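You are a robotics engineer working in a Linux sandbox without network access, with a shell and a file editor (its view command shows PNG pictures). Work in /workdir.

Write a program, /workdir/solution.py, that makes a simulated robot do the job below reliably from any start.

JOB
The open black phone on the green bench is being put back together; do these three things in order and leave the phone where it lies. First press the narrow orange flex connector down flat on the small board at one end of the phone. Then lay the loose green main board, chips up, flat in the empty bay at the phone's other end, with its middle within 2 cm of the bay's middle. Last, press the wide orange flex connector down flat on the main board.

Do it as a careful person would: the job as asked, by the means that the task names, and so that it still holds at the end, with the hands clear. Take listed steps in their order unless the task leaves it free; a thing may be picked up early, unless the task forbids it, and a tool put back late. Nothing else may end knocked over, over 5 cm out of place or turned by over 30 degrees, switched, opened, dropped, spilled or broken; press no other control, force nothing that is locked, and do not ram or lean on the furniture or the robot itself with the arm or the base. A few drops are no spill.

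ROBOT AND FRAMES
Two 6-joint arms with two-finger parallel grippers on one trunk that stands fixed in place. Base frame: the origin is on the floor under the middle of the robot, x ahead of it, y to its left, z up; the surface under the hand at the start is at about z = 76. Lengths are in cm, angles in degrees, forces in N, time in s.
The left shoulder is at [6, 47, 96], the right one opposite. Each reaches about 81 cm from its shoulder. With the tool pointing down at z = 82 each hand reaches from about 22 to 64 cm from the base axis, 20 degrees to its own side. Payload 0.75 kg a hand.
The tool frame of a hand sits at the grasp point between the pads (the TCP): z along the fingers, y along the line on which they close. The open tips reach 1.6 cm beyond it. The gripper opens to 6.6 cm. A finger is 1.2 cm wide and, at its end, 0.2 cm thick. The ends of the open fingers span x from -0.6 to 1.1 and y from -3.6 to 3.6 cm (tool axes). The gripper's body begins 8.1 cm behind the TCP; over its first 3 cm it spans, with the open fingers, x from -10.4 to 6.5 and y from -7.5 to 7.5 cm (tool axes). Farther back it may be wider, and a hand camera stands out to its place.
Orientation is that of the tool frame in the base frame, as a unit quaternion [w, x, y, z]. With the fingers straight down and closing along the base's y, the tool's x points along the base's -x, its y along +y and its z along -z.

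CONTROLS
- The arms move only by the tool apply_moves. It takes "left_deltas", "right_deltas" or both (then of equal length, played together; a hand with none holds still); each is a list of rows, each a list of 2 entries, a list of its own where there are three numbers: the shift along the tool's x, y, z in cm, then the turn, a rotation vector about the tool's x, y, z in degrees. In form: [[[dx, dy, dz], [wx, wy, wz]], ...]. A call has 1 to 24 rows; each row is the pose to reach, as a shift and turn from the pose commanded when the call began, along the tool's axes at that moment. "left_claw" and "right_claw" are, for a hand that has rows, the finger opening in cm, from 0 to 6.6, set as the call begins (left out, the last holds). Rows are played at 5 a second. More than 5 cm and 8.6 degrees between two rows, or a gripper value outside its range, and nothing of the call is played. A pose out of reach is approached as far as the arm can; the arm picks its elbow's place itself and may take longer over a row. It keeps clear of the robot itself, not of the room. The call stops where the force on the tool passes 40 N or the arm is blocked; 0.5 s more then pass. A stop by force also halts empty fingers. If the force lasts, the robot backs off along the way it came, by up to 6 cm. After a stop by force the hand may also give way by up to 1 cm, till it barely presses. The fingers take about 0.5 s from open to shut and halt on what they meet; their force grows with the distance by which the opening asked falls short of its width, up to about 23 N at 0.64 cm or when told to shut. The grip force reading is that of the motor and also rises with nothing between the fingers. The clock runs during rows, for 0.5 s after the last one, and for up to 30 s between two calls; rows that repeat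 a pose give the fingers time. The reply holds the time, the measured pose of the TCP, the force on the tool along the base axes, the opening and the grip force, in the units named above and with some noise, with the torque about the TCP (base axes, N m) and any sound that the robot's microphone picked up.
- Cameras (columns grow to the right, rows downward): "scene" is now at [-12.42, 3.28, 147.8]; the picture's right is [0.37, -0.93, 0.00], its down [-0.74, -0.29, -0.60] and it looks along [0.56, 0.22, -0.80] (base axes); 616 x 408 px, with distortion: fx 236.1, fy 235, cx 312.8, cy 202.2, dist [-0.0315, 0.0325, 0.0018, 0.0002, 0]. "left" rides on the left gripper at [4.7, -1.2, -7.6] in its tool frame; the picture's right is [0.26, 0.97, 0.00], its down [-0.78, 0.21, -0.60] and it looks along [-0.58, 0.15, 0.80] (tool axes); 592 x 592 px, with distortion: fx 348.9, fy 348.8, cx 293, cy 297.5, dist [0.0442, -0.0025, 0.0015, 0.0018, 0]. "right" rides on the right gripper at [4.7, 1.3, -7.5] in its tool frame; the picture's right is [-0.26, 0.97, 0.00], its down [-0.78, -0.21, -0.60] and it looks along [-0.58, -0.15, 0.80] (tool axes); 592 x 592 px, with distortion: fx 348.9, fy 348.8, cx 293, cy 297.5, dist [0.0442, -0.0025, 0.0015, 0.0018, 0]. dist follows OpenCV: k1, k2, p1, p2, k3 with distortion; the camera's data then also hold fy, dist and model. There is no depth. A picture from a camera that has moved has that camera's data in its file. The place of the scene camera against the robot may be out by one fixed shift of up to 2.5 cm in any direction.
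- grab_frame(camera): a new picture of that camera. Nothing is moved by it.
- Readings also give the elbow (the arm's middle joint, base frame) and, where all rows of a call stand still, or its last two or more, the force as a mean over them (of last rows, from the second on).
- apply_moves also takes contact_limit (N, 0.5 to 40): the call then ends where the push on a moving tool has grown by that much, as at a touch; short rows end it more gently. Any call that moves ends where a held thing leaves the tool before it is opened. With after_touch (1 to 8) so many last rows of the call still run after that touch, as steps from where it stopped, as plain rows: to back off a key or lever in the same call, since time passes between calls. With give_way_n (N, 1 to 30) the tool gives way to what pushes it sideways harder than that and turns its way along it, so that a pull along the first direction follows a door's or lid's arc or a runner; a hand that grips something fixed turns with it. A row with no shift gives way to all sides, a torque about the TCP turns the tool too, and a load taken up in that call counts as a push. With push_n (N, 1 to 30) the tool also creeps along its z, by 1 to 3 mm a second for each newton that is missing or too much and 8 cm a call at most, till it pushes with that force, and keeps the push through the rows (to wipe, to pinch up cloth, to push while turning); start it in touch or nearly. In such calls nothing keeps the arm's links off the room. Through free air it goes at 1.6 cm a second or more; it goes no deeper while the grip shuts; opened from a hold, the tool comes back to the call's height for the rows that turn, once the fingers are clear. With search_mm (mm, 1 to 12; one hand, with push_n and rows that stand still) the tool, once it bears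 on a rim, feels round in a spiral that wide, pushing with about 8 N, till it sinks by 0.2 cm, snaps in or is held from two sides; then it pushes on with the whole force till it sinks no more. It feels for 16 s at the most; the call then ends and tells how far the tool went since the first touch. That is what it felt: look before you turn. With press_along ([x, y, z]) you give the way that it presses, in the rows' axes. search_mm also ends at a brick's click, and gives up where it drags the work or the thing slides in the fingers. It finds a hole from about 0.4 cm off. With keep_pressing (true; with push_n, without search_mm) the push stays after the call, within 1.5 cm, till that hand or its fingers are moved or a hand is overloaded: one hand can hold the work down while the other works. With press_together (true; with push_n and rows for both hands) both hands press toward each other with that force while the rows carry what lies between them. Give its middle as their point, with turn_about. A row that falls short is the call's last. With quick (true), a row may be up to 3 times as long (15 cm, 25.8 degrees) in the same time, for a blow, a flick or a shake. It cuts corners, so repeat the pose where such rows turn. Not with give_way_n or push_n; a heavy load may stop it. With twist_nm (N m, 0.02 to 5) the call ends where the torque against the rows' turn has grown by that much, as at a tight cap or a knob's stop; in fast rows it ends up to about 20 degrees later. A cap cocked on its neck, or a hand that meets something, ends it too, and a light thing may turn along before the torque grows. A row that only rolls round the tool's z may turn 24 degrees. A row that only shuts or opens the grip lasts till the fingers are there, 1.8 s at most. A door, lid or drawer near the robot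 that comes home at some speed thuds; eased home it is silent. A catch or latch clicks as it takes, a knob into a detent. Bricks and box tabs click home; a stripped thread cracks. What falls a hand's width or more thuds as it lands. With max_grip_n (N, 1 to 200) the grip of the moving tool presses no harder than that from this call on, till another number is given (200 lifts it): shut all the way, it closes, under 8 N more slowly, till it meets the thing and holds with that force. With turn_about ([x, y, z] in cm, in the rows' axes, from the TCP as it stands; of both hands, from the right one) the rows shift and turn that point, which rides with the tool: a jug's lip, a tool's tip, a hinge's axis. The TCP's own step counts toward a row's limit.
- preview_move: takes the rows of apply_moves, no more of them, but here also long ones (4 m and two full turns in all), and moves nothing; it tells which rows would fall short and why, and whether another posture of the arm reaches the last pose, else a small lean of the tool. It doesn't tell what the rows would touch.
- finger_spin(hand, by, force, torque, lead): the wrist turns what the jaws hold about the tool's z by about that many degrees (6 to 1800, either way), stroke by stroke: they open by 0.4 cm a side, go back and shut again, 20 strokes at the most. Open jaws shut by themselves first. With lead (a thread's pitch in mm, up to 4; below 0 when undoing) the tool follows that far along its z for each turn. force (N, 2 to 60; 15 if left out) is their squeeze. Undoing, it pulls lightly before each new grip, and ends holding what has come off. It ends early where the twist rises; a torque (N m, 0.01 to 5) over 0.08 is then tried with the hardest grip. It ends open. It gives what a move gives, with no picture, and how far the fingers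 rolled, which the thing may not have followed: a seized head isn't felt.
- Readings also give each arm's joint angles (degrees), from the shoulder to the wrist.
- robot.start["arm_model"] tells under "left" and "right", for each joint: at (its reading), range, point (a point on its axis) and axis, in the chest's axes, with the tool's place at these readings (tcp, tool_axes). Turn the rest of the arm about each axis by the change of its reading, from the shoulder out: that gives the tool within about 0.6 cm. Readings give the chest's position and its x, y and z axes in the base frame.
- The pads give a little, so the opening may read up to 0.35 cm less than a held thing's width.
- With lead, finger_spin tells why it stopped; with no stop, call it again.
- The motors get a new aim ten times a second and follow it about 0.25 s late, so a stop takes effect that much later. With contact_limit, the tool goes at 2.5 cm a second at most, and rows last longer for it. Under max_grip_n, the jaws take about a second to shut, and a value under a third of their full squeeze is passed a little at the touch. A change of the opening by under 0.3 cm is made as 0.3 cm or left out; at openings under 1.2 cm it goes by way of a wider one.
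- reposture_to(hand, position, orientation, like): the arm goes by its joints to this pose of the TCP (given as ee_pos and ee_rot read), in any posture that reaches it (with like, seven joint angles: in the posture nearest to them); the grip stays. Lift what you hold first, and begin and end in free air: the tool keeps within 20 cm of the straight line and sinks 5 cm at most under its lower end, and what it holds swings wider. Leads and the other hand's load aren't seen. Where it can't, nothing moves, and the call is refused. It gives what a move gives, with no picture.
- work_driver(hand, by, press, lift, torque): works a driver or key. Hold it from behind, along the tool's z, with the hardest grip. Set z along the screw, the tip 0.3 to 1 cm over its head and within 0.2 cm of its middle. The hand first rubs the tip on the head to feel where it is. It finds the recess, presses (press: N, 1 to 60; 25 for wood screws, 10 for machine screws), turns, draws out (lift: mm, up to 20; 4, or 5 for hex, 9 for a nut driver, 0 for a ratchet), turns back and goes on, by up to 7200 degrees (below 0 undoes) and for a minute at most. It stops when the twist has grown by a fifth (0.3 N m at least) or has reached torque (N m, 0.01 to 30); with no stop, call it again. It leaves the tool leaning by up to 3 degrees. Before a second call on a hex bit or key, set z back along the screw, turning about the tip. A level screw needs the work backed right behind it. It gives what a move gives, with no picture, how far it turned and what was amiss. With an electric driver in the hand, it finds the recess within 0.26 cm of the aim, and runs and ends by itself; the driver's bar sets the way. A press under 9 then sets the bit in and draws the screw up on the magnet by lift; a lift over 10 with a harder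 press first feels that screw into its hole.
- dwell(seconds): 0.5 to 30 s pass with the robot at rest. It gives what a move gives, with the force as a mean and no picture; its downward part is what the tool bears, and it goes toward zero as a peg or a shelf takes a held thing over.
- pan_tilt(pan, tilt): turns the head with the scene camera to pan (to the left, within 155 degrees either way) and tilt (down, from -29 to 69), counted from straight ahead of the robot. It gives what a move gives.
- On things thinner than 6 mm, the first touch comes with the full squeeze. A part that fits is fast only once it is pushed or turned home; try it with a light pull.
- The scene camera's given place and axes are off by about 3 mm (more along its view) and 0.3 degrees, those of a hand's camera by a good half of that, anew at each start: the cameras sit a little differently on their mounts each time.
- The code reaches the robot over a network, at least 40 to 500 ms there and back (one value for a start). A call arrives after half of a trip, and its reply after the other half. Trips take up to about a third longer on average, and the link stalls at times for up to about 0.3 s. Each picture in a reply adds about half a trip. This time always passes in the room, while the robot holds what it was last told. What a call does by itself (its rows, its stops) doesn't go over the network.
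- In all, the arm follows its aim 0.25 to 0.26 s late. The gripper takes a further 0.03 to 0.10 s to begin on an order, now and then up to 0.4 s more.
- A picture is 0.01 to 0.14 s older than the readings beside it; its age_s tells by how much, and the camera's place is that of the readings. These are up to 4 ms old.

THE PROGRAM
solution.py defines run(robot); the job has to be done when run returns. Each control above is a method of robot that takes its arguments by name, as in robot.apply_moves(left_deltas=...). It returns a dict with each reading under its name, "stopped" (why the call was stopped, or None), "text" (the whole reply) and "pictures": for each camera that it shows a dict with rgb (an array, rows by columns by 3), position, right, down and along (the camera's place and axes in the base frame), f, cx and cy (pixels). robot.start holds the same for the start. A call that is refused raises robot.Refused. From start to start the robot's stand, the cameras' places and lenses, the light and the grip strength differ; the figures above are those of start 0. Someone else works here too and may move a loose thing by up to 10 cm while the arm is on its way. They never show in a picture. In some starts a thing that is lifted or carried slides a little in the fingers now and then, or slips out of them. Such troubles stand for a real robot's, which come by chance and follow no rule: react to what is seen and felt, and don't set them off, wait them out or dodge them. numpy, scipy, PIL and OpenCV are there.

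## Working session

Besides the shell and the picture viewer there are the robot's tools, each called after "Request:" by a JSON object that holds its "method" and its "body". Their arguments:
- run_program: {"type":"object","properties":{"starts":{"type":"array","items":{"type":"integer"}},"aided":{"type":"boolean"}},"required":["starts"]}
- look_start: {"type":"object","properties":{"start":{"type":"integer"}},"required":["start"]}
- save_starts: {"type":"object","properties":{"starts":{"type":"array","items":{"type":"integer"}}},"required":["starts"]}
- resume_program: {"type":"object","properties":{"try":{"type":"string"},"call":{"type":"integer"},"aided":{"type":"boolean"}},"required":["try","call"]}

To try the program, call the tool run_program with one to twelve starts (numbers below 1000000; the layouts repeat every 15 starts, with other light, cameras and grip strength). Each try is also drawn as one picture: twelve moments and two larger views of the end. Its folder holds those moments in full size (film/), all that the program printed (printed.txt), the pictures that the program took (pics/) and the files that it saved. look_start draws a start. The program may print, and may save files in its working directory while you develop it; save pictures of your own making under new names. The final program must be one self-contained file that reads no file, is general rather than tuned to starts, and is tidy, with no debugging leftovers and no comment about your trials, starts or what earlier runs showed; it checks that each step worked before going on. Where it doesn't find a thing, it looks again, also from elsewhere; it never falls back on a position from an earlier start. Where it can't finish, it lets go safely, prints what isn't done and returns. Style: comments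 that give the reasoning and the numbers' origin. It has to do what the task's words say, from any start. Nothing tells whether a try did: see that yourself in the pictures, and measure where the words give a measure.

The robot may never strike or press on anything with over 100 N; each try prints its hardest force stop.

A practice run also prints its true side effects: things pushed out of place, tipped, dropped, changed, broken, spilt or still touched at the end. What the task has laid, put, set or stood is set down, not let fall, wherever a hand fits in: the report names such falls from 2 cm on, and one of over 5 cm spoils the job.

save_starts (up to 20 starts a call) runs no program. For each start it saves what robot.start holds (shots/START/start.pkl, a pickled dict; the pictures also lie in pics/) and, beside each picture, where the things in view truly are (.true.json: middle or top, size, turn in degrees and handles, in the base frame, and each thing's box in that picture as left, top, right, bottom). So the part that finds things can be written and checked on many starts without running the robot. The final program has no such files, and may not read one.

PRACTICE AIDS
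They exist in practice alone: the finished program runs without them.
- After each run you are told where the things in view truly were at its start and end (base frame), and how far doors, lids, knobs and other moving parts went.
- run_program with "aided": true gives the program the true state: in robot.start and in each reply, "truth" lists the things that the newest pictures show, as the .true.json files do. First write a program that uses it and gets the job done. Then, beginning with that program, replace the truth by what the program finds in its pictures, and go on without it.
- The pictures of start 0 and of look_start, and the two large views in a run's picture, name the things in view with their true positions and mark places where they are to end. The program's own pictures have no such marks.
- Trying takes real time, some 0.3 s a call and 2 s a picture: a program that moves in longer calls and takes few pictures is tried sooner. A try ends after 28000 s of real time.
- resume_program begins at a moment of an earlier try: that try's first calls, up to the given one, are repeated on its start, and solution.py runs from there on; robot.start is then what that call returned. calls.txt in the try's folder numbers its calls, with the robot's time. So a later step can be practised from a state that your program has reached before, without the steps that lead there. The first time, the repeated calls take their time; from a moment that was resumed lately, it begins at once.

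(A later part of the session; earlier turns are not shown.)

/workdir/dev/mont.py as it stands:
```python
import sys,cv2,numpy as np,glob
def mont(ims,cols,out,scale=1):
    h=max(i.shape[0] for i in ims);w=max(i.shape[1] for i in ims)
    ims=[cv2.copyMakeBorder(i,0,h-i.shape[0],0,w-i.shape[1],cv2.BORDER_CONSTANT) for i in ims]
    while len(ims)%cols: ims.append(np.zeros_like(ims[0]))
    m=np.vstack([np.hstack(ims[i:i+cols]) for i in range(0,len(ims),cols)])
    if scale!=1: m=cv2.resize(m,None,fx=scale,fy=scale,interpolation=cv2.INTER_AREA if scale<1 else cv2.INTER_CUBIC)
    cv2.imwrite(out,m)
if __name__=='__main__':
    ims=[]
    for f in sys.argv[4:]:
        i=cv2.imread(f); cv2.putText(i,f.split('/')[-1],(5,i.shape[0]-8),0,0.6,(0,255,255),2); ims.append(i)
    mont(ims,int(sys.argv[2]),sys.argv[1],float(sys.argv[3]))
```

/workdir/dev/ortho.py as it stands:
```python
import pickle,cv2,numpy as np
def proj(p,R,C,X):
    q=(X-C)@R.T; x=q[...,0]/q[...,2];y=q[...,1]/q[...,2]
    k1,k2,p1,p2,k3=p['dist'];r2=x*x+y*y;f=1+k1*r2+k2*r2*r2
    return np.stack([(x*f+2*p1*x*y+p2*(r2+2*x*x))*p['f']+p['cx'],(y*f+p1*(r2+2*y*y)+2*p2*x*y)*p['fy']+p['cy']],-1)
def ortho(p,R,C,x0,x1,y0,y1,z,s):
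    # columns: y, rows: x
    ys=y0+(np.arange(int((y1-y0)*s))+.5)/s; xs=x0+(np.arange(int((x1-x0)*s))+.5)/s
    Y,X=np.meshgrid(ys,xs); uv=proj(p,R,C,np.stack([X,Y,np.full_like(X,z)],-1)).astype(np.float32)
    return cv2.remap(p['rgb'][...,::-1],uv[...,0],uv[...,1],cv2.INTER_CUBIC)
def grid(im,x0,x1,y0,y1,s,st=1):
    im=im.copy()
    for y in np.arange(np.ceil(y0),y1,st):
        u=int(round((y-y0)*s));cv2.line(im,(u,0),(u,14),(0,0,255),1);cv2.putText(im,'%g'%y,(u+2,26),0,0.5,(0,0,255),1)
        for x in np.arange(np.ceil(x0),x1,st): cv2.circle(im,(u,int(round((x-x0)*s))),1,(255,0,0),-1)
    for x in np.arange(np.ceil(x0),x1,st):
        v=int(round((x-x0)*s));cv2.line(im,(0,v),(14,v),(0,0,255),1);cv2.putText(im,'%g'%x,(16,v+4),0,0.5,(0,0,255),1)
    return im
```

View /workdir/v/o.png

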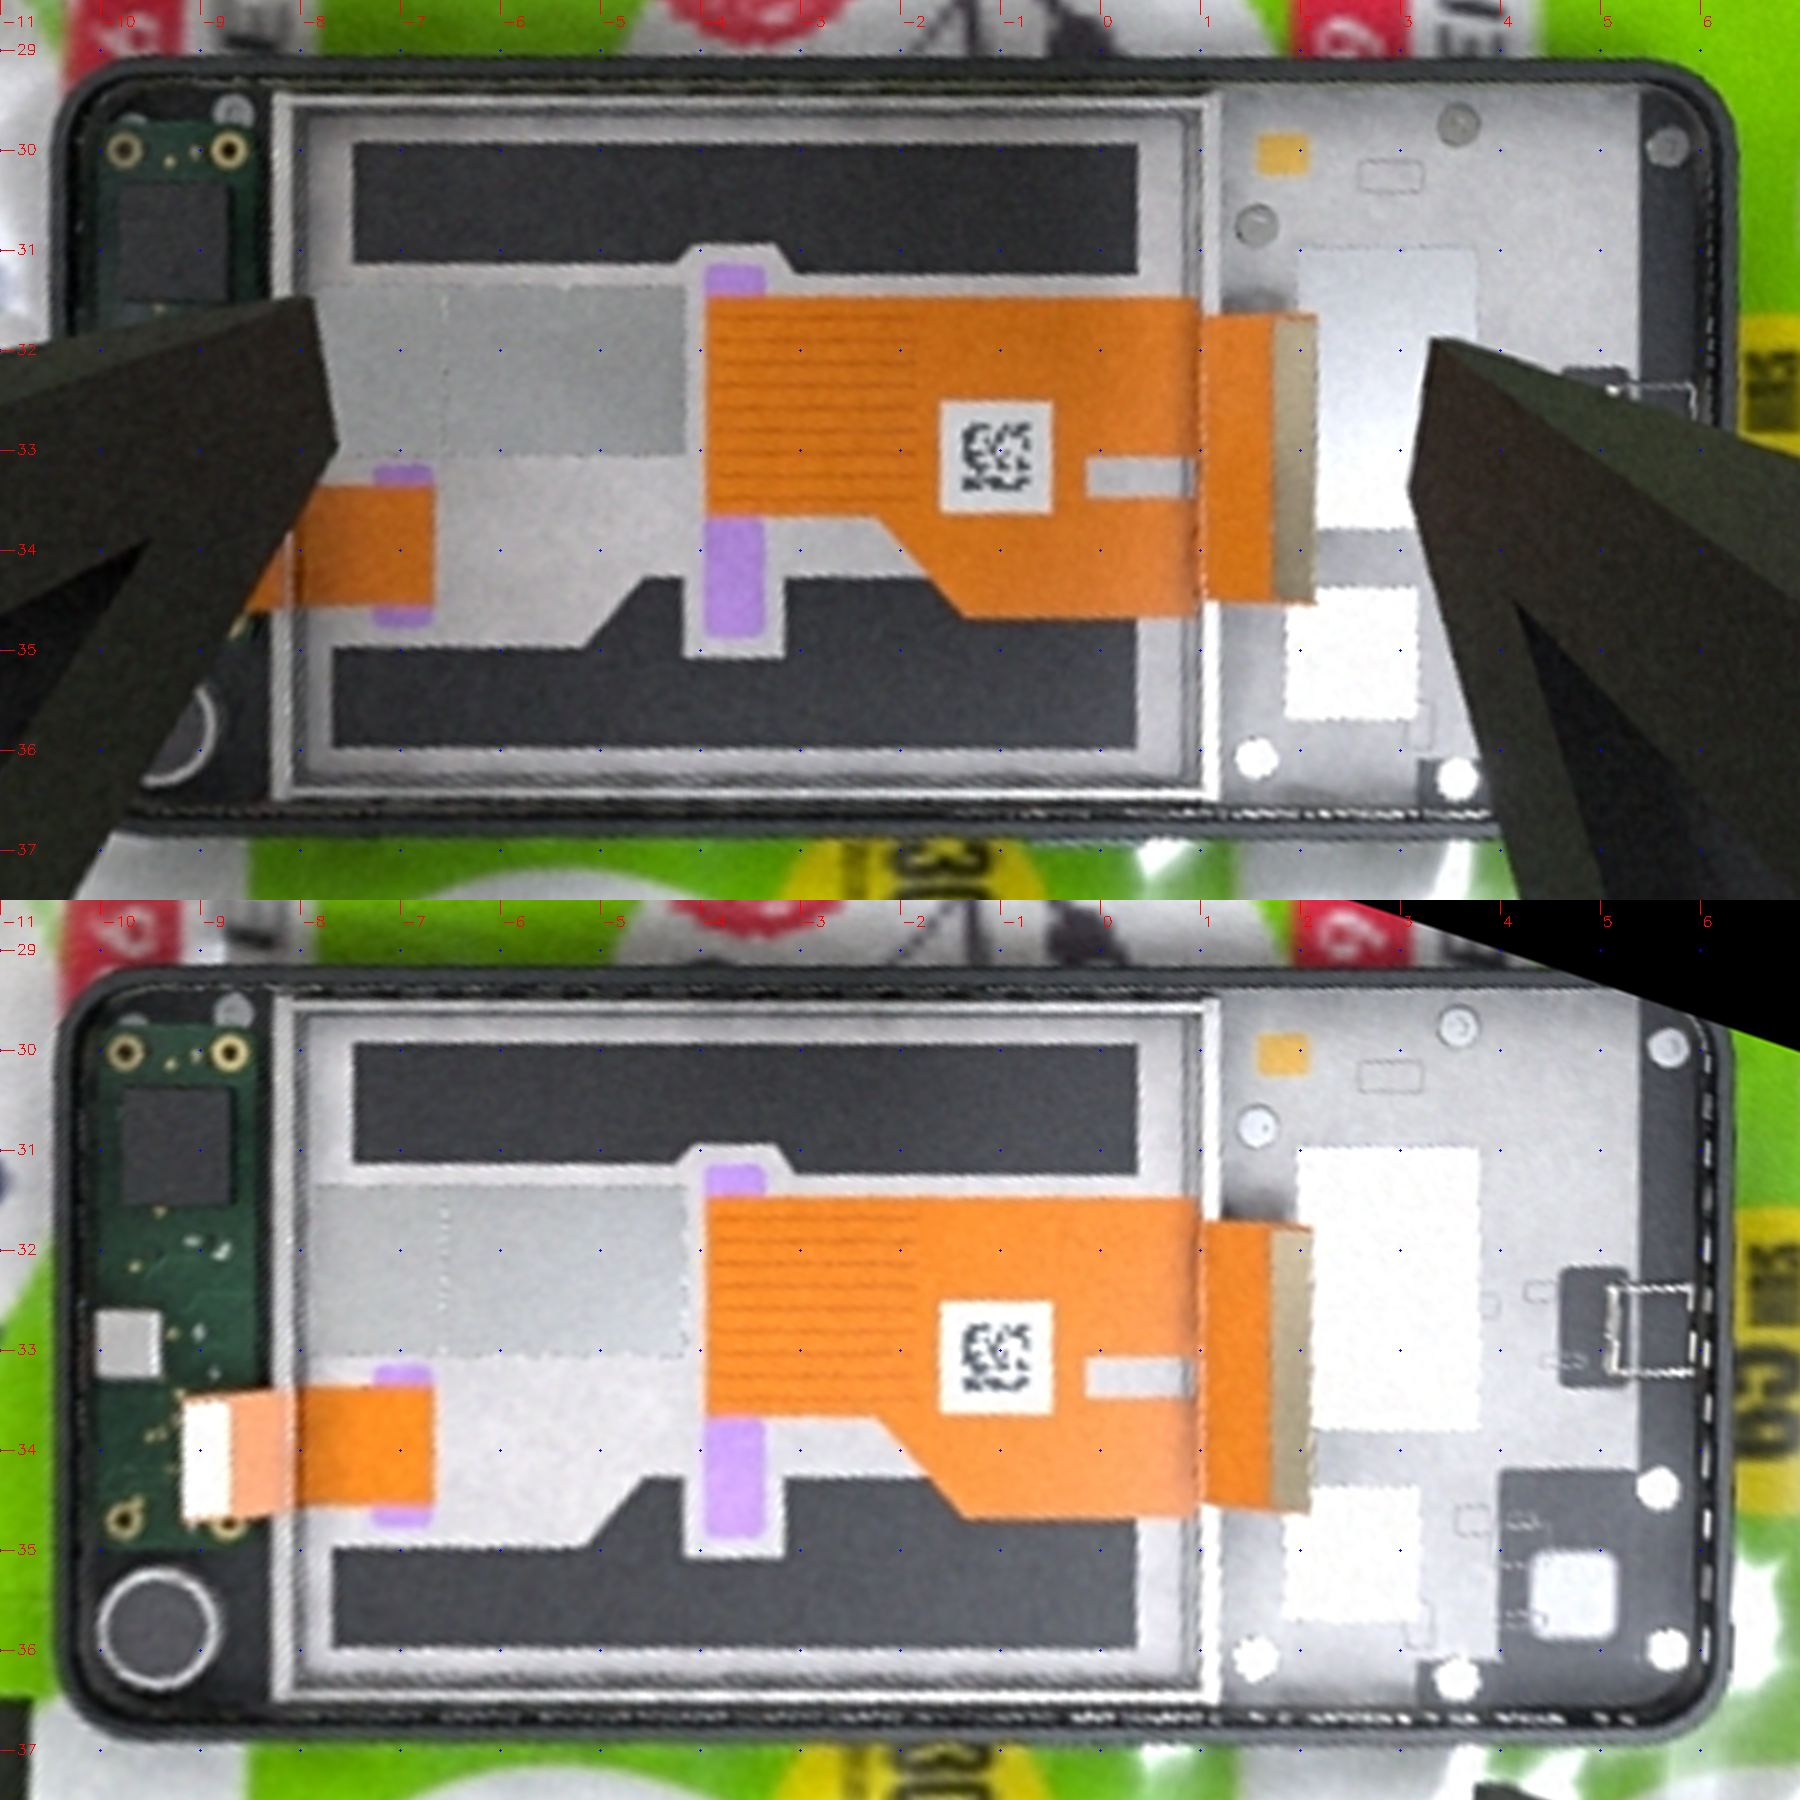

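```bash
cd /workdir; cat > dev/base.py <<'E'
import numpy as np, cv2, pickle, time
from scipy.spatial.transform import Rotation as Rot
np.set_printoptions(precision=2, suppress=True, linewidth=200)
DOWN = np.diag([-1.0, 1.0, -1.0])
def rot(ax, deg):
    return Rot.from_euler(ax, deg, degrees=True).as_matrix()
def pose_of(r, hand):
    w, x, y, z = r[hand + "_ee_rot"]
    return np.array(r[hand + "_ee_pos"], float), Rot.from_quat([x, y, z, w]).as_matrix()
class Kin:
    def __init__(s, start, hand):
        m = start['arm_model'][hand]
        s.use = [i for i, (a, b) in enumerate(m['range']) if b > a]
        s.at = np.array(m['at'])[s.use]
        C = np.array(start['chest axes']).T; c = np.array(start['chest position'])
        s.pt = np.array(m['point'])[s.use] @ C.T + c
        s.ax = np.array(m['axis'])[s.use] @ C.T; s.ax /= np.linalg.norm(s.ax, axis=1)[:, None]
        s.p = C @ m['tcp'] + c; s.R = Rot.from_matrix(C @ np.array(m['tool_axes']).T).as_matrix()
    def fk(s, q):
        Q = np.eye(3); t = np.zeros(3); ax = []; pt = []
        for a, p, d in zip(s.ax, s.pt, np.radians(q - s.at)):
            ax.append(Q @ a); pt.append(Q @ p + t)
            E = Rot.from_rotvec(a * d).as_matrix()
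            t = t + Q @ (p - E @ p); Q = Q @ E
        P = Q @ s.p + t; ax = np.array(ax)
        J = np.r_[np.cross(ax, P - np.array(pt)).T * np.pi / 180, ax.T]
        return P, Q @ s.R, J
    def ik(s, P, R, q):
        q = np.array(q, float)
        for _ in range(30):
            p, r, J = s.fk(q)
            e = np.r_[P - p, Rot.from_matrix(R @ r.T).as_rotvec(degrees=True)]
            if abs(e).max() < 1e-4: break
            d = np.linalg.solve(J.T @ J + 1e-6 * np.eye(6), J.T @ e); q += d / max(1, abs(d).max() / 15)
        return q
class Rig:
    def __init__(s, robot):
        s.robot = robot; s.r = robot.start; s.log = [dict(robot.start, tag='start')]; s.n = 0
        s.cmd = {h: pose_of(s.r, h) for h in ('left', 'right')}
        s.kin = {h: Kin(s.r, h) for h in s.cmd}
    def rec(s, tag, r):
        s.r = r; s.n += 1
        d = dict(r); d['tag'] = tag; d['cmd'] = dict(s.cmd)
        s.log.append(d)
    def dump(s):
        pickle.dump(s.log, open('log.pkl', 'wb'))
    def pose(s, hand): return pose_of(s.r, hand)
    def q(s, hand): return np.array(s.r[hand + '_joint angles'])[s.kin[hand].use]
    def play(s, hand, poses, tag='', **kw):
        p, R = s.cmd[hand]
        rows = [[(R.T @ (P - p)).tolist(), Rot.from_matrix(R.T @ Q).as_rotvec(degrees=True).tolist()] for P, Q in poses]
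        if 'claw' in kw: kw[hand + '_claw'] = kw.pop('claw')
        p0, _ = s.pose(hand); q0 = s.q(hand)
        r = s.robot.apply_moves(**{hand + '_deltas': rows}, **kw)
        s.cmd[hand] = poses[-1]
        s.rec(tag, r)
        p2, R2 = s.pose(hand)
        print(s.n, tag, 't=%.1f' % r['clock'], 'cmd', poses[-1][0], 'at', p2, 'dq', s.q(hand) - q0, 'qerr', s.kin[hand].ik(*poses[-1], s.q(hand)) - s.kin[hand].ik(p2, R2, s.q(hand)), 'F', r[hand + '_contact_force'], 'w', r[hand + '_grip_width'], r['stopped'] or '')
        return r
    def goto(s, hand, P, Rn, step=3.0, hold=0, **kw):
        p, R = s.cmd[hand]; d = np.asarray(P, float) - p
        w = Rot.from_matrix(Rn @ R.T).as_rotvec(degrees=True)
        n = min(24 - hold, int(max(1, np.ceil(np.linalg.norm(d) / step), np.ceil(np.linalg.norm(w) / 7))))
        poses = [(p + d * k / n, Rot.from_rotvec(w * k / n, degrees=True).as_matrix() @ R) for k in range(1, n + 1)]
        return s.play(hand, poses + [poses[-1]] * hold, **kw)
    def snap(s, cam, tag=''):
        r = s.robot.grab_frame(camera=cam)
        d = dict(s.r); d.update(r); s.rec(tag, d)
        return r['pictures'][cam]
def thing(r, name):
    for t in (r['truth']['things'] if isinstance(r['truth'], dict) else r['truth']):
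        if t['name'] == name: return t
E
cat > dev/e2.py <<'E'
def run(robot):
    g = Rig(robot)
    X = thing(robot.start, 'open black phone')['centre'][0]
    h = 'left'; k = g.kin[h]
    try:
        g.goto('right', [X, -25, 98], DOWN)
        g.goto(h, [X, 5, 85], DOWN, hold=2)
        g.goto(h, [X, 5, 85], DOWN, hold=10)
        g.snap(h)
        q0 = k.ik(*g.cmd[h], g.q(h))
        for j in range(6):
            for d in (2.5, 2, 1.5, 1, .5, 0, -.5, -1, -1.5, -2, -2.5, 0):
                q = q0.copy(); q[j] += d
                g.play(h, [k.fk(q)[:2]] * 2, tag='j%d %.1f' % (j, d))
                if abs(d) == 2.5: g.snap(h)
        for rep in range(3):
            A = 2.0
            seq = []
            for i in range(12):
                a = A * (1 - i / 12) * (-1) ** i
                seq += [k.fk(q0 + a * np.array([1, 1, -1, 1, 1, 1]) * (-1) ** rep)[:2]] * (1 if rep == 2 else 2)
            g.play(h, seq[:22] + [k.fk(q0)[:2]] * 2, tag='dither')
            g.snap(h)
    finally:
        g.dump()
E
cat dev/base.py dev/e2.py > solution.py
```

```text
(no output)
```

Request:
{"method": "run_program", "body": {"starts": [2], "aided": true}}

```text
start 2: the program crashed; ended at 89 s after 89 calls; force stops 0; side effects: none; picture: runs/003_start2/film.png
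truly, at the start (base frame, cm): narrow flex connector middle [39.0, -8.5, 76.8], turned to 22.0 degrees (shut 0.0, open 100.0); main board middle [37.0, 14.0, 77.4], turned -90.0 degrees; main board bay top [38.0, 3.6, 76.3], turned -89.0 degrees; wide flex connector middle [38.1, 1.7, 76.9], turned to 24.0 degrees (shut 0.0, open 100.0); alcohol dabber pot middle [48.5, 22.5, 78.6], turned -90.0 degrees; opening pick middle [48.9, 30.1, 76.1], turned 10.0 degrees; opening pick middle [49.8, 33.7, 76.1], turned -40.0 degrees; opening pick middle [49.4, 37.0, 76.1], turned -90.0 degrees; ceramic soldering tile middle [37.0, 14.0, 76.6], turned -90.0 degrees; board brush middle [57.4, 30.3, 76.4], turned -10.0 degrees; screw tray middle [43.4, 44.5, 76.9], turned -90.0 degrees; charging board middle [37.4, -9.1, 76.5], turned -90.0 degrees; cross-head precision screwdriver middle [54.9, 42.5, 76.7], turned -95.0 degrees; cell tester middle [63.0, 15.5, 77.2], turned -90.0 degrees; open black phone middle [38.0, -2.0, 76.4], turned -90.0 degrees; star precision screwdriver middle [58.5, 42.1, 76.7], turned -91.0 degrees
truly, at the end (base frame, cm): narrow flex connector middle [39.0, -8.5, 76.8], turned to 22.0 degrees (shut 0.0, open 100.0); main board middle [37.0, 14.0, 77.4], turned -90.0 degrees; main board bay top [38.0, 3.6, 76.3], turned -89.0 degrees; wide flex connector middle [38.1, 1.7, 76.9], turned to 24.0 degrees (shut 0.0, open 100.0); open black phone middle [38.0, -2.0, 76.4], turned -90.0 degrees; ceramic soldering tile middle [37.0, 14.0, 76.6], turned -90.0 degrees; charging board middle [37.4, -9.1, 76.5], turned -90.0 degrees; alcohol dabber pot middle [48.5, 22.5, 78.6], turned -90.0 degrees; flux jar lid middle [50.0, -27.0, 78.8], turned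 -90.0 degrees; flux swab middle [39.1, -31.0, 76.3], turned -4.0 degrees; bench drawer middle [46.3, -4.2, 65.9], slid to 0.0 (shut 0.0, open 32.0); warmer dial middle [55.5, -9.5, 79.8], turned to 0.0 degrees (shut 0.0, open 270.0); test button middle [59.2, 12.1, 78.0], slid to -0.0 (shut 0.0, open 0.2); flux jar middle [50.0, -27.0, 77.5], turned -90.0 degrees; warmer switch middle [56.1, -14.8, 79.8], turned to -11.0 degrees (shut -11.0, open 11.0); screen warmer middle [63.0, -7.0, 80.5], turned -90.0 degrees
truly, parts that move: narrow flex connector turns from 0 (shut) to 100 (open) degrees: 22 at the start, 22 to 22 on the way, 22 at the end; wide flex connector turns from 0 (shut) to 100 (open) degrees: 24 at the start, 24 to 24 on the way, 24 at the end; warmer switch turns from -11 (shut) to 11 (open) degrees: -11 at the start, -11 to -11 on the way, -11 at the end; bench drawer slides from 0 (shut) to 320 (open) mm: 0 at the start, 0 to 0 on the way, 0 at the end; warmer dial turns from 0 (shut) to 270 (open) degrees: 0 at the start, 0 to 0 on the way, 0 at the end; test button slides from 0 (shut) to 2 (open) mm: -0 at the start, -0 to -0 on the way, -0 at the end
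 5.2  84.89] dq [ 0.1  0.   0.1 -0.3  0.3  0. ] qerr [ 0.14 -0.19  0.13  0.58 -0.1  -0.33] F [-8.3, 11.0, -1.5] w 6.6 
78 j5 1.5 t=78.6 cmd [38.  5. 85.] at [38.16  5.17 84.9 ] dq [ 0.   0.  -0.1  0.2  0.1 -0.7] qerr [ 0.11 -0.21  0.2   0.38 -0.28 -0.11] F [-0.9, 1.8, 0.6] w 6.6 
79 j5 1.0 t=79.7 cmd [38.  5. 85.] at [38.16  5.17 84.9 ] dq [ 0.   0.   0.   0.   0.  -0.3] qerr [ 0.08 -0.16  0.1   0.48 -0.17 -0.34] F [-2.0, 2.7, 0.2] w 6.6 
80 j5 0.5 t=80.7 cmd [38.  5. 85.] at [38.17  5.16 84.9 ] dq [ 0.   0.   0.   0.   0.  -0.7] qerr [ 0.08 -0.19  0.15  0.48 -0.19 -0.26] F [-7.6, 10.1, 0.0] w 6.6 
81 j5 0.0 t=81.8 cmd [38.  5. 85.] at [38.18  5.15 84.91] dq [ 0.   0.   0.   0.   0.  -0.3] qerr [ 0.08 -0.21  0.21  0.48 -0.23 -0.42] F [-2.2, 1.7, 1.2] w 6.6 
82 j5 -0.5 t=82.9 cmd [38.  5. 85.] at [38.18  5.15 84.91] dq [ 0.   0.   0.   0.   0.  -0.6] qerr [ 0.08 -0.21  0.21  0.49 -0.22 -0.34] F [-2.4, 2.8, 0.0] w 6.6 
83 j5 -1.0 t=84.0 cmd [38.  5. 85.] at [38.19  5.15 84.91] dq [ 0.   0.   0.   0.   0.  -0.5] qerr [ 0.09 -0.22  0.23  0.49 -0.23 -0.26] F [-2.2, 2.7, 0.3] w 6.6 
84 j5 -1.5 t=85.0 cmd [38.  5. 85.] at [38.19  5.15 84.91] dq [ 0.   0.   0.   0.   0.  -0.6] qerr [ 0.09 -0.22  0.23  0.49 -0.23 -0.31] F [-2.1, 3.4, 1.2] w 6.6 
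85 j5 -2.0 t=86.1 cmd [38.  5. 85.] at [38.2   5.14 84.91] dq [ 0.   0.  -0.1  0.   0.  -0.3] qerr [ 0.09 -0.25  0.28  0.49 -0.25 -0.35] F [-2.1, 2.4, 0.4] w 6.6 
86 j5 -2.5 t=87.2 cmd [38.  5. 85.] at [38.2   5.14 84.91] dq [ 0.   0.   0.   0.   0.  -0.6] qerr [ 0.09 -0.25  0.28  0.49 -0.25 -0.39] F [-1.7, 1.9, 1.7] w 6.6 
88 j5 0.0 t=88.5 cmd [38.  5. 85.] at [38.2   5.14 84.91] dq [0.  0.  0.  0.  0.  1.9] qerr [ 0.12 -0.19  0.16  0.41 -0.11  0.33] F [-2.4, 3.4, 1.0] w 6.6 
Traceback (most recent call last):
  File "solution.py", line 94, in run
    g.play(h, seq[:22] + [k.fk(q0)[:2]] * 2, tag='dither')
    ~~~~~~^^^^^^^^^^^^^^^^^^^^^^^^^^^^^^^^^^^^^^^^^^^^^^^^
  File "solution.py", line 54, in play
    r = s.robot.apply_moves(**{hand + '_deltas': rows}, **kw)
Refused: row 3 steps farther than a row can; nothing moved
```

```bash
cd /workdir; cut -c1-200 runs/003_start2/printed.txt | head -76 | sed 's/w 6.6//'
```

```text
1  t=2.2 cmd [ 38. -25.  98.] at [ 38.07 -24.87  97.34] dq [-26.5 -11.7  32.6   0.3 -20.4 -26.5] qerr [ 0.04 -1.31  0.45 -0.28 -0.35  0.22] F [15.0, 10.4, 2.8]  
2  t=5.1 cmd [38.  5. 85.] at [38.13  5.22 85.18] dq [ 23.8  26.6 -17.6  -0.4  -9.7  24.1] qerr [ 0.1   0.35 -0.3   0.43 -0.03 -0.15] F [-10.5, 15.4, -0.2]  
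3  t=8.0 cmd [38.  5. 85.] at [38.11  5.16 85.21] dq [ 0.1  0.1 -0.1 -0.1  0.1  0.1] qerr [ 0.02  0.23 -0.01  0.51 -0.29 -0.14] F [-8.3, 11.4, -0.2]  
5 j0 2.5 t=9.3 cmd [36.14  3.64 85.  ] at [36.31  3.77 85.18] dq [ 2.4  0.  -0.1  0.1 -0.1  0. ] qerr [ 0.08  0.15  0.08  0.43 -0.22 -0.15] F [-10.8, 16.3, 0.2]  
7 j0 2.0 t=10.6 cmd [36.51  3.91 85.  ] at [36.45  3.95 85.19] dq [-0.2  0.   0.   0.   0.2  0. ] qerr [-0.21  0.23 -0.05  0.51 -0.26 -0.19] F [-12.6, 16.8, -0.3]  
8 j0 1.5 t=11.7 cmd [36.89  4.18 85.  ] at [36.92  4.09 85.17] dq [-0.5  0.1  0.   0.  -0.4  0. ] qerr [-0.2   0.19 -0.01  0.49  0.16 -0.14] F [4.1, -6.5, 3.6]  
9 j0 1.0 t=12.8 cmd [37.26  4.45 85.  ] at [37.28  4.43 85.15] dq [-0.6  0.   0.   0.   0.1  0. ] qerr [-0.13  0.14  0.04  0.36 -0.07 -0.09] F [-8.5, 10.6, 0.0]  
10 j0 0.5 t=13.8 cmd [37.63  4.72 85.  ] at [37.59  4.76 85.2 ] dq [-0.4  0.  -0.1  0.   0.4 -0.1] qerr [-0.19  0.21  0.01  0.51 -0.29 -0.17] F [-11.8, 14.2, 0.4]  
11 j0 0.0 t=14.9 cmd [38.  5. 85.] at [38.03  4.96 85.19] dq [-0.5  0.   0.   0.  -0.3  0. ] qerr [-0.16  0.05  0.29  0.43 -0.31  0.05] F [1.7, -2.8, 3.2]  
12 j0 -0.5 t=16.0 cmd [38.37  5.28 85.  ] at [38.45  5.24 85.19] dq [-0.6  0.  -0.1  0.   0.   0. ] qerr [-0.15  0.15  0.11  0.55  0.   -0.17] F [3.6, -3.2, 3.4]  
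13 j0 -1.0 t=17.1 cmd [38.73  5.56 85.  ] at [38.73  5.57 85.19] dq [-0.5  0.   0.   0.   0.2  0. ] qerr [-0.15  0.16  0.08  0.43 -0.21 -0.09] F [-10.1, 11.5, 0.3]  
14 j0 -1.5 t=18.1 cmd [39.09  5.85 85.  ] at [39.17  5.75 85.17] dq [-0.4  0.   0.   0.  -0.4  0. ] qerr [-0.17  0.11  0.14  0.48  0.1   0.03] F [6.8, -8.1, 4.4]  
15 j0 -2.0 t=19.2 cmd [39.45  6.14 85.  ] at [39.47  6.12 85.17] dq [-0.6  0.   0.   0.   0.2  0. ] qerr [-0.19  0.13  0.1   0.53 -0.13 -0.07] F [-7.8, 9.8, -0.4]  
16 j0 -2.5 t=20.2 cmd [39.8   6.44 85.  ] at [39.88  6.46 85.17] dq [-0.6  0.1  0.   0.1  0.1 -0.1] qerr [-0.05  0.15  0.07  0.36 -0.09 -0.07] F [-7.8, 8.4, -0.3]  
18 j0 0.0 t=21.6 cmd [38.  5. 85.] at [38.26  5.16 85.14] dq [ 2.4  0.   0.  -0.3  0.   0.4] qerr [ 0.08  0.09  0.12  0.7  -0.13 -0.49] F [-7.6, 10.3, -0.5]  
19 j1 2.5 t=22.7 cmd [37.68  5.42 82.71] at [37.98  5.57 83.12] dq [ 0.   2.3 -0.2  0.   0.3 -0.3] qerr [ 0.17  0.3   0.27  0.53 -0.43 -0.01] F [-9.9, 13.1, 2.8]  
21 j1 2.0 t=24.0 cmd [37.75  5.33 83.16] at [37.98  5.55 83.13] dq [0. 0. 0. 0. 0. 0.] qerr [ 0.15 -0.22  0.34  0.53 -0.48 -0.02] F [-5.8, 7.7, 0.0]  
22 j1 1.5 t=25.1 cmd [37.81  5.24 83.62] at [37.93  5.47 83.13] dq [0.  0.  0.  0.3 0.  0. ] qerr [ 0.15 -0.71  0.32  0.29 -0.35 -0.06] F [-3.5, 4.6, -1.9]  
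23 j1 1.0 t=26.2 cmd [37.88  5.16 84.08] at [37.93  5.47 83.16] dq [ 0.   0.  -0.1  0.   0.   0. ] qerr [ 0.12 -1.25  0.46  0.36 -0.54 -0.11] F [-6.8, 10.5, -4.0]  
24 j1 0.5 t=27.2 cmd [37.94  5.08 84.54] at [37.94  5.46 83.21] dq [0.  0.  0.  0.  0.1 0. ] qerr [ 0.09 -1.69  0.45  0.45 -0.52 -0.17] F [0.5, -1.7, -4.7]  
25 j1 0.0 t=28.3 cmd [38.  5. 85.] at [38.    5.34 83.36] dq [ 0.  -0.2 -0.1 -0.1 -0.3  0. ] qerr [ 0.07 -2.05  0.49  0.43 -0.3  -0.18] F [10.3, -13.2, -4.8]  
26 j1 -0.5 t=29.4 cmd [38.06  4.93 85.46] at [38.08  5.27 83.85] dq [ 0.  -0.5  0.   0.   0.1  0. ] qerr [ 0.13 -2.01  0.49  0.33 -0.32 -0.09] F [10.6, -14.5, -5.1]  
27 j1 -1.0 t=30.5 cmd [38.11  4.85 85.92] at [38.12  5.22 84.18] dq [ 0.  -0.4  0.1  0.   0.   0. ] qerr [ 0.09 -2.23  0.62  0.44 -0.52 -0.17] F [11.0, -13.2, -3.6]  
28 j1 -1.5 t=31.5 cmd [38.16  4.79 86.39] at [38.2   5.13 84.71] dq [ 0.  -0.6  0.   0.   0.   0. ] qerr [ 0.13 -2.09  0.51  0.37 -0.38  0.01] F [10.6, -12.3, -4.9]  
29 j1 -2.0 t=32.6 cmd [38.21  4.72 86.85] at [38.26  5.02 85.33] dq [ 0.  -0.6  0.   0.  -0.1  0. ] qerr [ 0.1  -1.86  0.41  0.38 -0.27 -0.02] F [14.9, -20.2, -2.5]  
30 j1 -2.5 t=33.7 cmd [38.26  4.66 87.31] at [38.34  4.93 85.78] dq [ 0.  -0.5  0.   0.  -0.1  0. ] qerr [ 0.11 -1.88  0.41  0.38 -0.18 -0.  ] F [14.3, -19.1, -2.9]  
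32 j1 0.0 t=35.0 cmd [38.  5. 85.] at [38.38  5.02 85.49] dq [ 0.   0.2  0.1 -0.2 -0.1  0.1] qerr [ 0.09  0.37  0.3   0.69 -0.02 -0.12] F [-6.0, 8.0, 1.7]  
33 j2 2.5 t=36.1 cmd [37.2   6.04 83.79] at [37.72  5.83 84.44] dq [0.  0.2 1.8 0.1 0.2 0. ] qerr [ 0.07  0.19  0.99  0.64 -0.24 -0.13] F [2.1, -2.7, 4.1]  
35 j2 2.0 t=37.4 cmd [37.37  5.83 84.03] at [37.7   5.86 84.39] dq [0.  0.  0.1 0.  0.  0. ] qerr [ 0.09  0.11  0.54  0.62 -0.36 -0.12] F [-6.5, 8.8, 1.8]  
36 j2 1.5 t=38.5 cmd [37.53  5.62 84.27] at [37.69  5.86 84.37] dq [ 0.   0.  -0.1  0.   0.   0. ] qerr [ 0.08  0.11  0.    0.62 -0.33 -0.13] F [-4.5, 6.0, 1.3]  
37 j2 1.0 t=39.5 cmd [37.69  5.41 84.51] at [37.78  5.66 84.58] dq [ 0.   0.  -0.4  0.2  0.  -0.1] qerr [ 0.15  0.16 -0.15  0.25 -0.27 -0.04] F [-12.1, 14.1, 0.9]  
38 j2 0.5 t=40.6 cmd [37.84  5.21 84.75] at [38.01  5.36 84.89] dq [ 0.   0.1 -0.6  0.  -0.1  0. ] qerr [ 0.12  0.06  0.16  0.34 -0.34  0.01] F [-14.8, 18.2, -0.9]  
39 j2 0.0 t=41.7 cmd [38.  5. 85.] at [38.16  5.15 85.21] dq [ 0.   0.  -0.7  0.   0.3  0. ] qerr [ 0.09  0.1   0.24  0.41 -0.47 -0.04] F [-6.2, 9.1, 1.7]  
40 j2 -0.5 t=42.8 cmd [38.16  4.8  85.25] at [38.34  4.93 85.42] dq [ 0.   0.  -0.5  0.  -0.1  0. ] qerr [ 0.14  0.01  0.33  0.31 -0.47  0.04] F [-1.6, 1.9, 3.2]  
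41 j2 -1.0 t=43.8 cmd [38.31  4.59 85.5 ] at [38.45  4.77 85.62] dq [ 0.   0.  -0.4  0.   0.1  0. ] qerr [ 0.13  0.03  0.18  0.28 -0.43  0.05] F [-6.1, 6.7, 1.1]  
42 j2 -1.5 t=44.9 cmd [38.46  4.39 85.75] at [38.61  4.6  85.73] dq [ 0.   0.  -0.2  0.  -0.4  0. ] qerr [ 0.1   0.02 -0.08  0.45 -0.1  -0.15] F [-7.2, 9.4, -0.6]  
43 j2 -2.0 t=46.0 cmd [38.61  4.2  86.01] at [38.76  4.39 86.22] dq [ 0.   0.  -1.   0.   0.6  0. ] qerr [ 0.14  0.03  0.36  0.32 -0.72 -0.07] F [-5.8, 6.9, 1.5]  
44 j2 -2.5 t=47.1 cmd [38.76  4.   86.27] at [38.92  4.23 86.24] dq [ 0.   0.1 -0.1  0.  -0.6  0. ] qerr [ 0.14  0.04 -0.13  0.41 -0.1  -0.1 ] F [-9.5, 12.9, -0.5]  
46 j2 0.0 t=48.4 cmd [38.  5. 85.] at [38.33  5.02 85.19] dq [ 0.   0.   2.  -0.1  0.   0. ] qerr [ 0.16 -0.05  0.48  0.38 -0.15  0.04] F [7.1, -7.3, 3.5]  
47 j3 2.5 t=49.5 cmd [37.35  4.49 85.02] at [37.72  4.59 85.2 ] dq [-0.1  0.   0.   2.3  0.1 -0.1] qerr [ 0.16 -0.01  0.41  0.64 -0.16  0.05] F [-4.8, 6.1, -0.2]  
49 j3 2.0 t=50.8 cmd [37.48  4.6  85.01] at [37.78  4.66 85.14] dq [ 0.   0.   0.1 -0.3  0.   0. ] qerr [ 0.13 -0.05  0.36  0.48 -0.12  0.04] F [7.0, -7.9, 3.8]  
50 j3 1.5 t=51.9 cmd [37.61  4.7  85.01] at [37.84  4.71 85.12] dq [ 0.   0.   0.  -0.3  0.   0. ] qerr [ 0.13 -0.14  0.49  0.22 -0.27  0.07] F [0.1, 0.6, 0.6]  
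51 j3 1.0 t=52.9 cmd [37.74  4.8  85.  ] at [37.97  4.87 85.11] dq [ 0.   0.   0.  -0.5  0.   0. ] qerr [ 0.16  0.03  0.16  0.25 -0.02  0.05] F [0.3, 1.3, 1.6]  
52 j3 0.5 t=54.0 cmd [37.87  4.9  85.  ] at [38.09  4.95 85.11] dq [ 0.   0.   0.  -0.4  0.   0. ] qerr [ 0.19 -0.02  0.26  0.09 -0.11 -0.02] F [-1.0, 0.4, 1.0]  
53 j3 0.0 t=55.1 cmd [38.  5. 85.] at [38.22  5.03 85.08] dq [ 0.   0.   0.  -0.5  0.   0. ] qerr [ 0.17 -0.13  0.4   0.1  -0.2   0.03] F [-1.2, 1.2, 1.5]  
54 j3 -0.5 t=56.1 cmd [38.13  5.1  85.  ] at [38.39  5.19 85.08] dq [ 0.   0.   0.  -0.7  0.   0. ] qerr [ 0.21 -0.07  0.29  0.2  -0.14  0.1 ] F [0.2, -0.4, 1.6]  
55 j3 -1.0 t=57.2 cmd [38.26  5.2  85.  ] at [38.5   5.27 85.06] dq [ 0.   0.1  0.  -0.4  0.   0. ] qerr [ 0.18 -0.14  0.38  0.21 -0.22  0.03] F [0.3, 0.6, 0.6]  
56 j3 -1.5 t=58.3 cmd [38.4   5.3  85.01] at [38.59  5.36 85.06] dq [ 0.   0.   0.1 -0.4  0.   0. ] qerr [ 0.16 -0.09  0.27  0.14 -0.14 -0.02] F [0.2, 0.5, 1.0]  
57 j3 -2.0 t=59.3 cmd [38.53  5.4  85.01] at [38.72  5.47 85.05] dq [ 0.   0.   0.  -0.5  0.  -0.2] qerr [ 0.16 -0.12  0.3   0.15 -0.2   0.17] F [-3.9, 5.3, -0.7]  
58 j3 -2.5 t=60.4 cmd [38.66  5.5  85.02] at [38.85  5.62 85.06] dq [ 0.   0.  -0.1 -0.6  0.2  0.1] qerr [ 0.13 -0.09  0.25  0.32 -0.27  0.16] F [-6.4, 9.6, -0.4]  
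60 j3 0.0 t=61.7 cmd [38.  5. 85.] at [38.27  5.16 84.99] dq [ 0.   0.   0.1  2.2 -0.3  0. ] qerr [ 0.16 -0.13  0.23  0.51 -0.16  0.11] F [7.8, -9.5, 2.0]  
61 j4 2.5 t=62.8 cmd [37.47  5.69 85.02] at [37.73  5.87 85.  ] dq [0.  0.  0.1 0.  2.6 0. ] qerr [ 0.13 -0.13  0.2   0.58 -0.17  0.07] F [-6.4, 8.7, -1.3]  
63 j4 2.0 t=64.2 cmd [37.58  5.55 85.01] at [37.76  5.84 85.04] dq [ 0.   0.  -0.1  0.   0.   0. ] qerr [ 0.16 -0.12  0.27  0.51 -0.66  0.13] F [-13.7, 16.8, -0.9]  
64 j4 1.5 t=65.2 cmd [37.68  5.42 85.01] at [37.89  5.65 85.02] dq [ 0.   0.  -0.1  0.1 -0.7  0. ] qerr [ 0.18 -0.13  0.26  0.43 -0.48  0.16] F [-0.7, -0.1, 1.8]  
65 j4 1.0 t=66.3 cmd [37.79  5.28 85.  ] at [38.04  5.42 85.01] dq [ 0.   0.   0.   0.  -0.7  0. ] qerr [ 0.15 -0.17  0.33  0.45 -0.28  0.13] F [1.9, -3.4, 2.0]  
66 j4 0.5 t=67.4 cmd [37.89  5.14 85.  ] at [38.07  5.37 85.06] dq [ 0.   0.  -0.1  0.   0.   0. ] qerr [ 0.14 -0.26  0.59  0.45 -0.95  0.12] F [-13.3, 15.9, -0.3]  
67 j4 0.0 t=68.5 cmd [38.  5. 85.] at [38.23  5.16 85.05] dq [ 0.   0.   0.   0.  -0.8  0. ] qerr [ 0.16 -0.09  0.27  0.41 -0.31  0.14] F [-0.8, 1.7, 1.6]  
68 j4 -0.5 t=69.5 cmd [38.11  4.86 85.  ] at [38.34  5.   85.04] dq [ 0.   0.   0.   0.2 -0.5 -0.1] qerr [ 0.19 -0.26  0.56  0.29 -0.59  0.21] F [-5.8, 6.8, 1.6]  
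69 j4 -1.0 t=70.6 cmd [38.21  4.72 85.  ] at [38.49  4.94 85.05] dq [ 0.   0.1  0.  -0.3 -0.4  0.1] qerr [ 0.16 -0.15  0.38  0.62 -0.49  0.08] F [-0.7, 0.8, 2.5]  
70 j4 -1.5 t=71.7 cmd [38.32  4.58 85.01] at [38.48  4.81 85.06] dq [ 0.   0.   0.   0.2 -0.3  0. ] qerr [ 0.14 -0.15  0.4   0.4  -0.73  0.13] F [-7.3, 8.5, 0.9]  
71 j4 -2.0 t=72.7 cmd [38.42  4.45 85.01] at [38.64  4.61 85.06] dq [ 0.   0.   0.   0.  -0.7  0. ] qerr [ 0.18 -0.21  0.49  0.32 -0.61  0.07] F [-2.5, 2.6, 2.3]  
72 j4 -2.5 t=73.8 cmd [38.53  4.31 85.02] at [38.82  4.41 85.  ] dq [ 0.   0.   0.1  0.  -1.   0. ] qerr [ 0.19 -0.17  0.27  0.36 -0.03  0.07] F [8.2, -9.2, 2.9]  
74 j4 0.0 t=75.1 cmd [38.  5. 85.] at [38.28  5.09 84.98] dq [0.  0.  0.  0.  2.5 0. ] qerr [ 0.14 -0.21  0.34  0.43 -0.11  0.12] F [-4.8, 5.6, 0.1]  
75 j5 2.5 t=76.2 cmd [38.  5. 85.] at [38.29  5.11 84.88] dq [ 0.   0.   0.1  0.  -0.2  2.5] qerr [ 0.17 -0.26  0.25  0.43  0.04  0.12] F [7.6, -10.3, 3.0]  
77 j5 2.0 t=77.5 cmd [38.  5. 85.] at [38.25  5.2  84.89] dq [ 0.1  0.   0.1 -0.3  0.3  0. ] qerr [ 0.14 -0.19  0.13  0.58 -0.1  -0.33] F [-8.3, 11.0, -1.5]  
78 j5 1.5 t=78.6 cmd [38.  5. 85.] at [38.16  5.17 84.9 ] dq [ 0.   0.  -0.1  0.2  0.1 -0.7] qerr [ 0.11 -0.21  0.2   0.38 -0.28 -0.11] F [-0.9, 1.8, 0.6]  
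79 j5 1.0 t=79.7 cmd [38.  5. 85.] at [38.16  5.17 84.9 ] dq [ 0.   0.   0.   0.   0.  -0.3] qerr [ 0.08 -0.16  0.1   0.48 -0.17 -0.34] F [-2.0, 2.7, 0.2]  
80 j5 0.5 t=80.7 cmd [38.  5. 85.] at [38.17  5.16 84.9 ] dq [ 0.   0.   0.   0.   0.  -0.7] qerr [ 0.08 -0.19  0.15  0.48 -0.19 -0.26] F [-7.6, 10.1, 0.0]  
81 j5 0.0 t=81.8 cmd [38.  5. 85.] at [38.18  5.15 84.91] dq [ 0.   0.   0.   0.   0.  -0.3] qerr [ 0.08 -0.21  0.21  0.48 -0.23 -0.42] F [-2.2, 1.7, 1.2]  
82 j5 -0.5 t=82.9 cmd [38.  5. 85.] at [38.18  5.15 84.91] dq [ 0.   0.   0.   0.   0.  -0.6] qerr [ 0.08 -0.21  0.21  0.49 -0.22 -0.34] F [-2.4, 2.8, 0.0]  
83 j5 -1.0 t=84.0 cmd [38.  5. 85.] at [38.19  5.15 84.91] dq [ 0.   0.   0.   0.   0.  -0.5] qerr [ 0.09 -0.22  0.23  0.49 -0.23 -0.26] F [-2.2, 2.7, 0.3]  
84 j5 -1.5 t=85.0 cmd [38.  5. 85.] at [38.19  5.15 84.91] dq [ 0.   0.   0.   0.   0.  -0.6] qerr [ 0.09 -0.22  0.23  0.49 -0.23 -0.31] F [-2.1, 3.4, 1.2]  
85 j5 -2.0 t=86.1 cmd [38.  5. 85.] at [38.2   5.14 84.91] dq [ 0.   0.  -0.1  0.   0.  -0.3] qerr [ 0.09 -0.25  0.28  0.49 -0.25 -0.35] F [-2.1, 2.4, 0.4]  
86 j5 -2.5 t=87.2 cmd [38.  5. 85.] at [38.2   5.14 84.91] dq [ 0.   0.   0.   0.   0.  -0.6] qerr [ 0.09 -0.25  0.28  0.49 -0.25 -0.39] F [-1.7, 1.9, 1.7]  
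88 j5 0.0 t=88.5 cmd [38.  5. 85.] at [38.2   5.14 84.91] dq [0.  0.  0.  0.  0.  1.9] qerr [ 0.12 -0.19  0.16  0.41 -0.11  0.33] F [-2.4, 3.4, 1.0]  
Traceback (most recent call last):
```

```bash
cd /workdir; python3 -c "
import sys;sys.path.insert(0,'dev')
from ortho import *
d=pickle.load(open('dev/sfm3.pkl','rb'))
o=[]
for v in (11,10):
  o.append(grid(ortho(d['V'][v][2],d['R'][v],d['C'][v],28,36,11,17,77.4,150),28,36,11,17,150,0.5))
cv2.imwrite('v/o.png',np.hstack(o))
"
```

```text
(no output)
```

View /workdir/v/o.png

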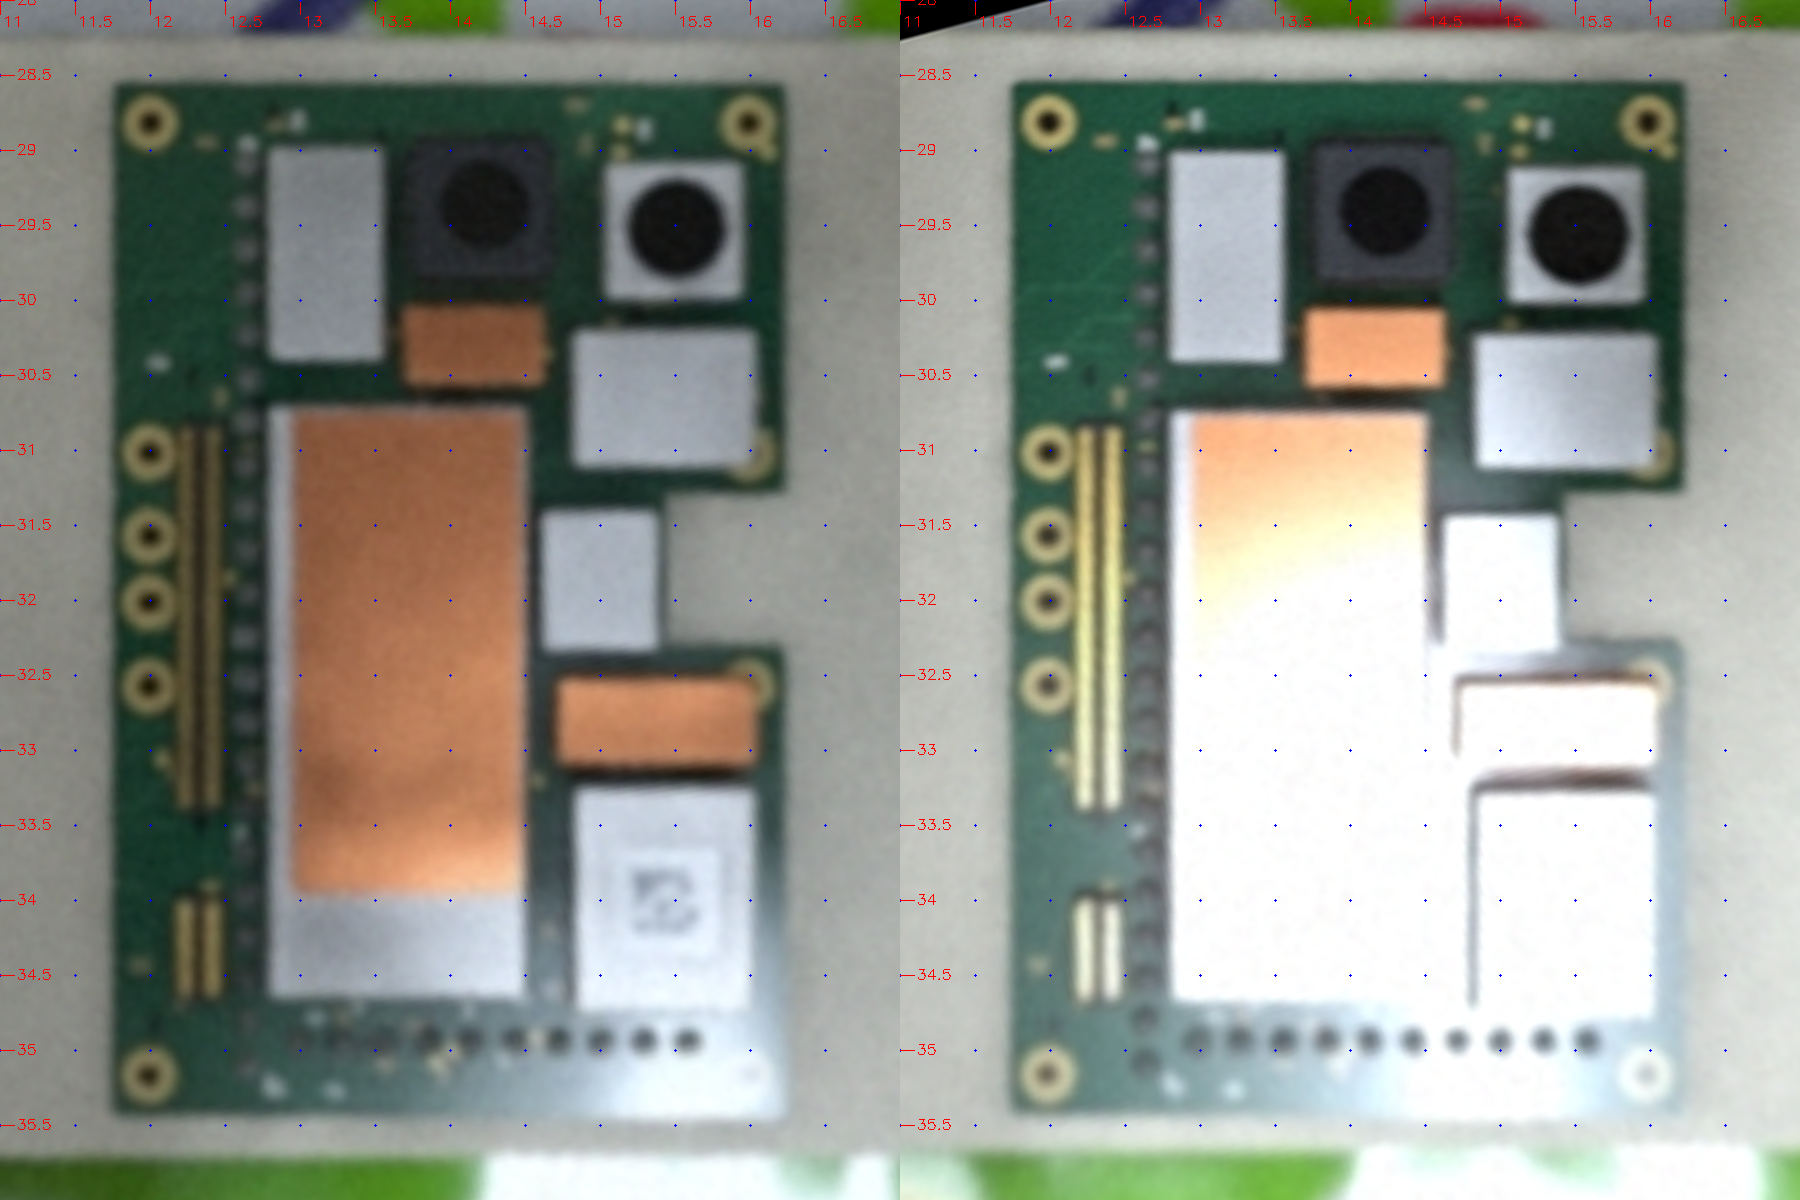

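```bash
cd /workdir; python3 -c "
import cv2,numpy as np,sys
sys.path.insert(0,'dev')
from mont import mont
o=[]
def crop(f,x,y):
    i=cv2.imread(f)[y-40:y+80,x-60:x+60].astype(float)
    i=(255*(i/255)**0.5).astype(np.uint8)
    i=cv2.resize(i,None,fx=4,fy=4,interpolation=cv2.INTER_CUBIC)
    cv2.putText(i,'%d,%d'%(x-60,y-40),(3,15),0,.5,(0,0,255))
    return i
P='runs/002_start6/pics/'
o=[crop(P+'030_left.png',170,190),crop(P+'030_left.png',410,250),crop(P+'037_left.png',300,220),crop(P+'021_right.png',180,250),crop(P+'003_right.png',420,190),crop(P+'012_right.png',290,220)]
mont(o,3,'v/a.png')
"
```

```text
(no output)
```

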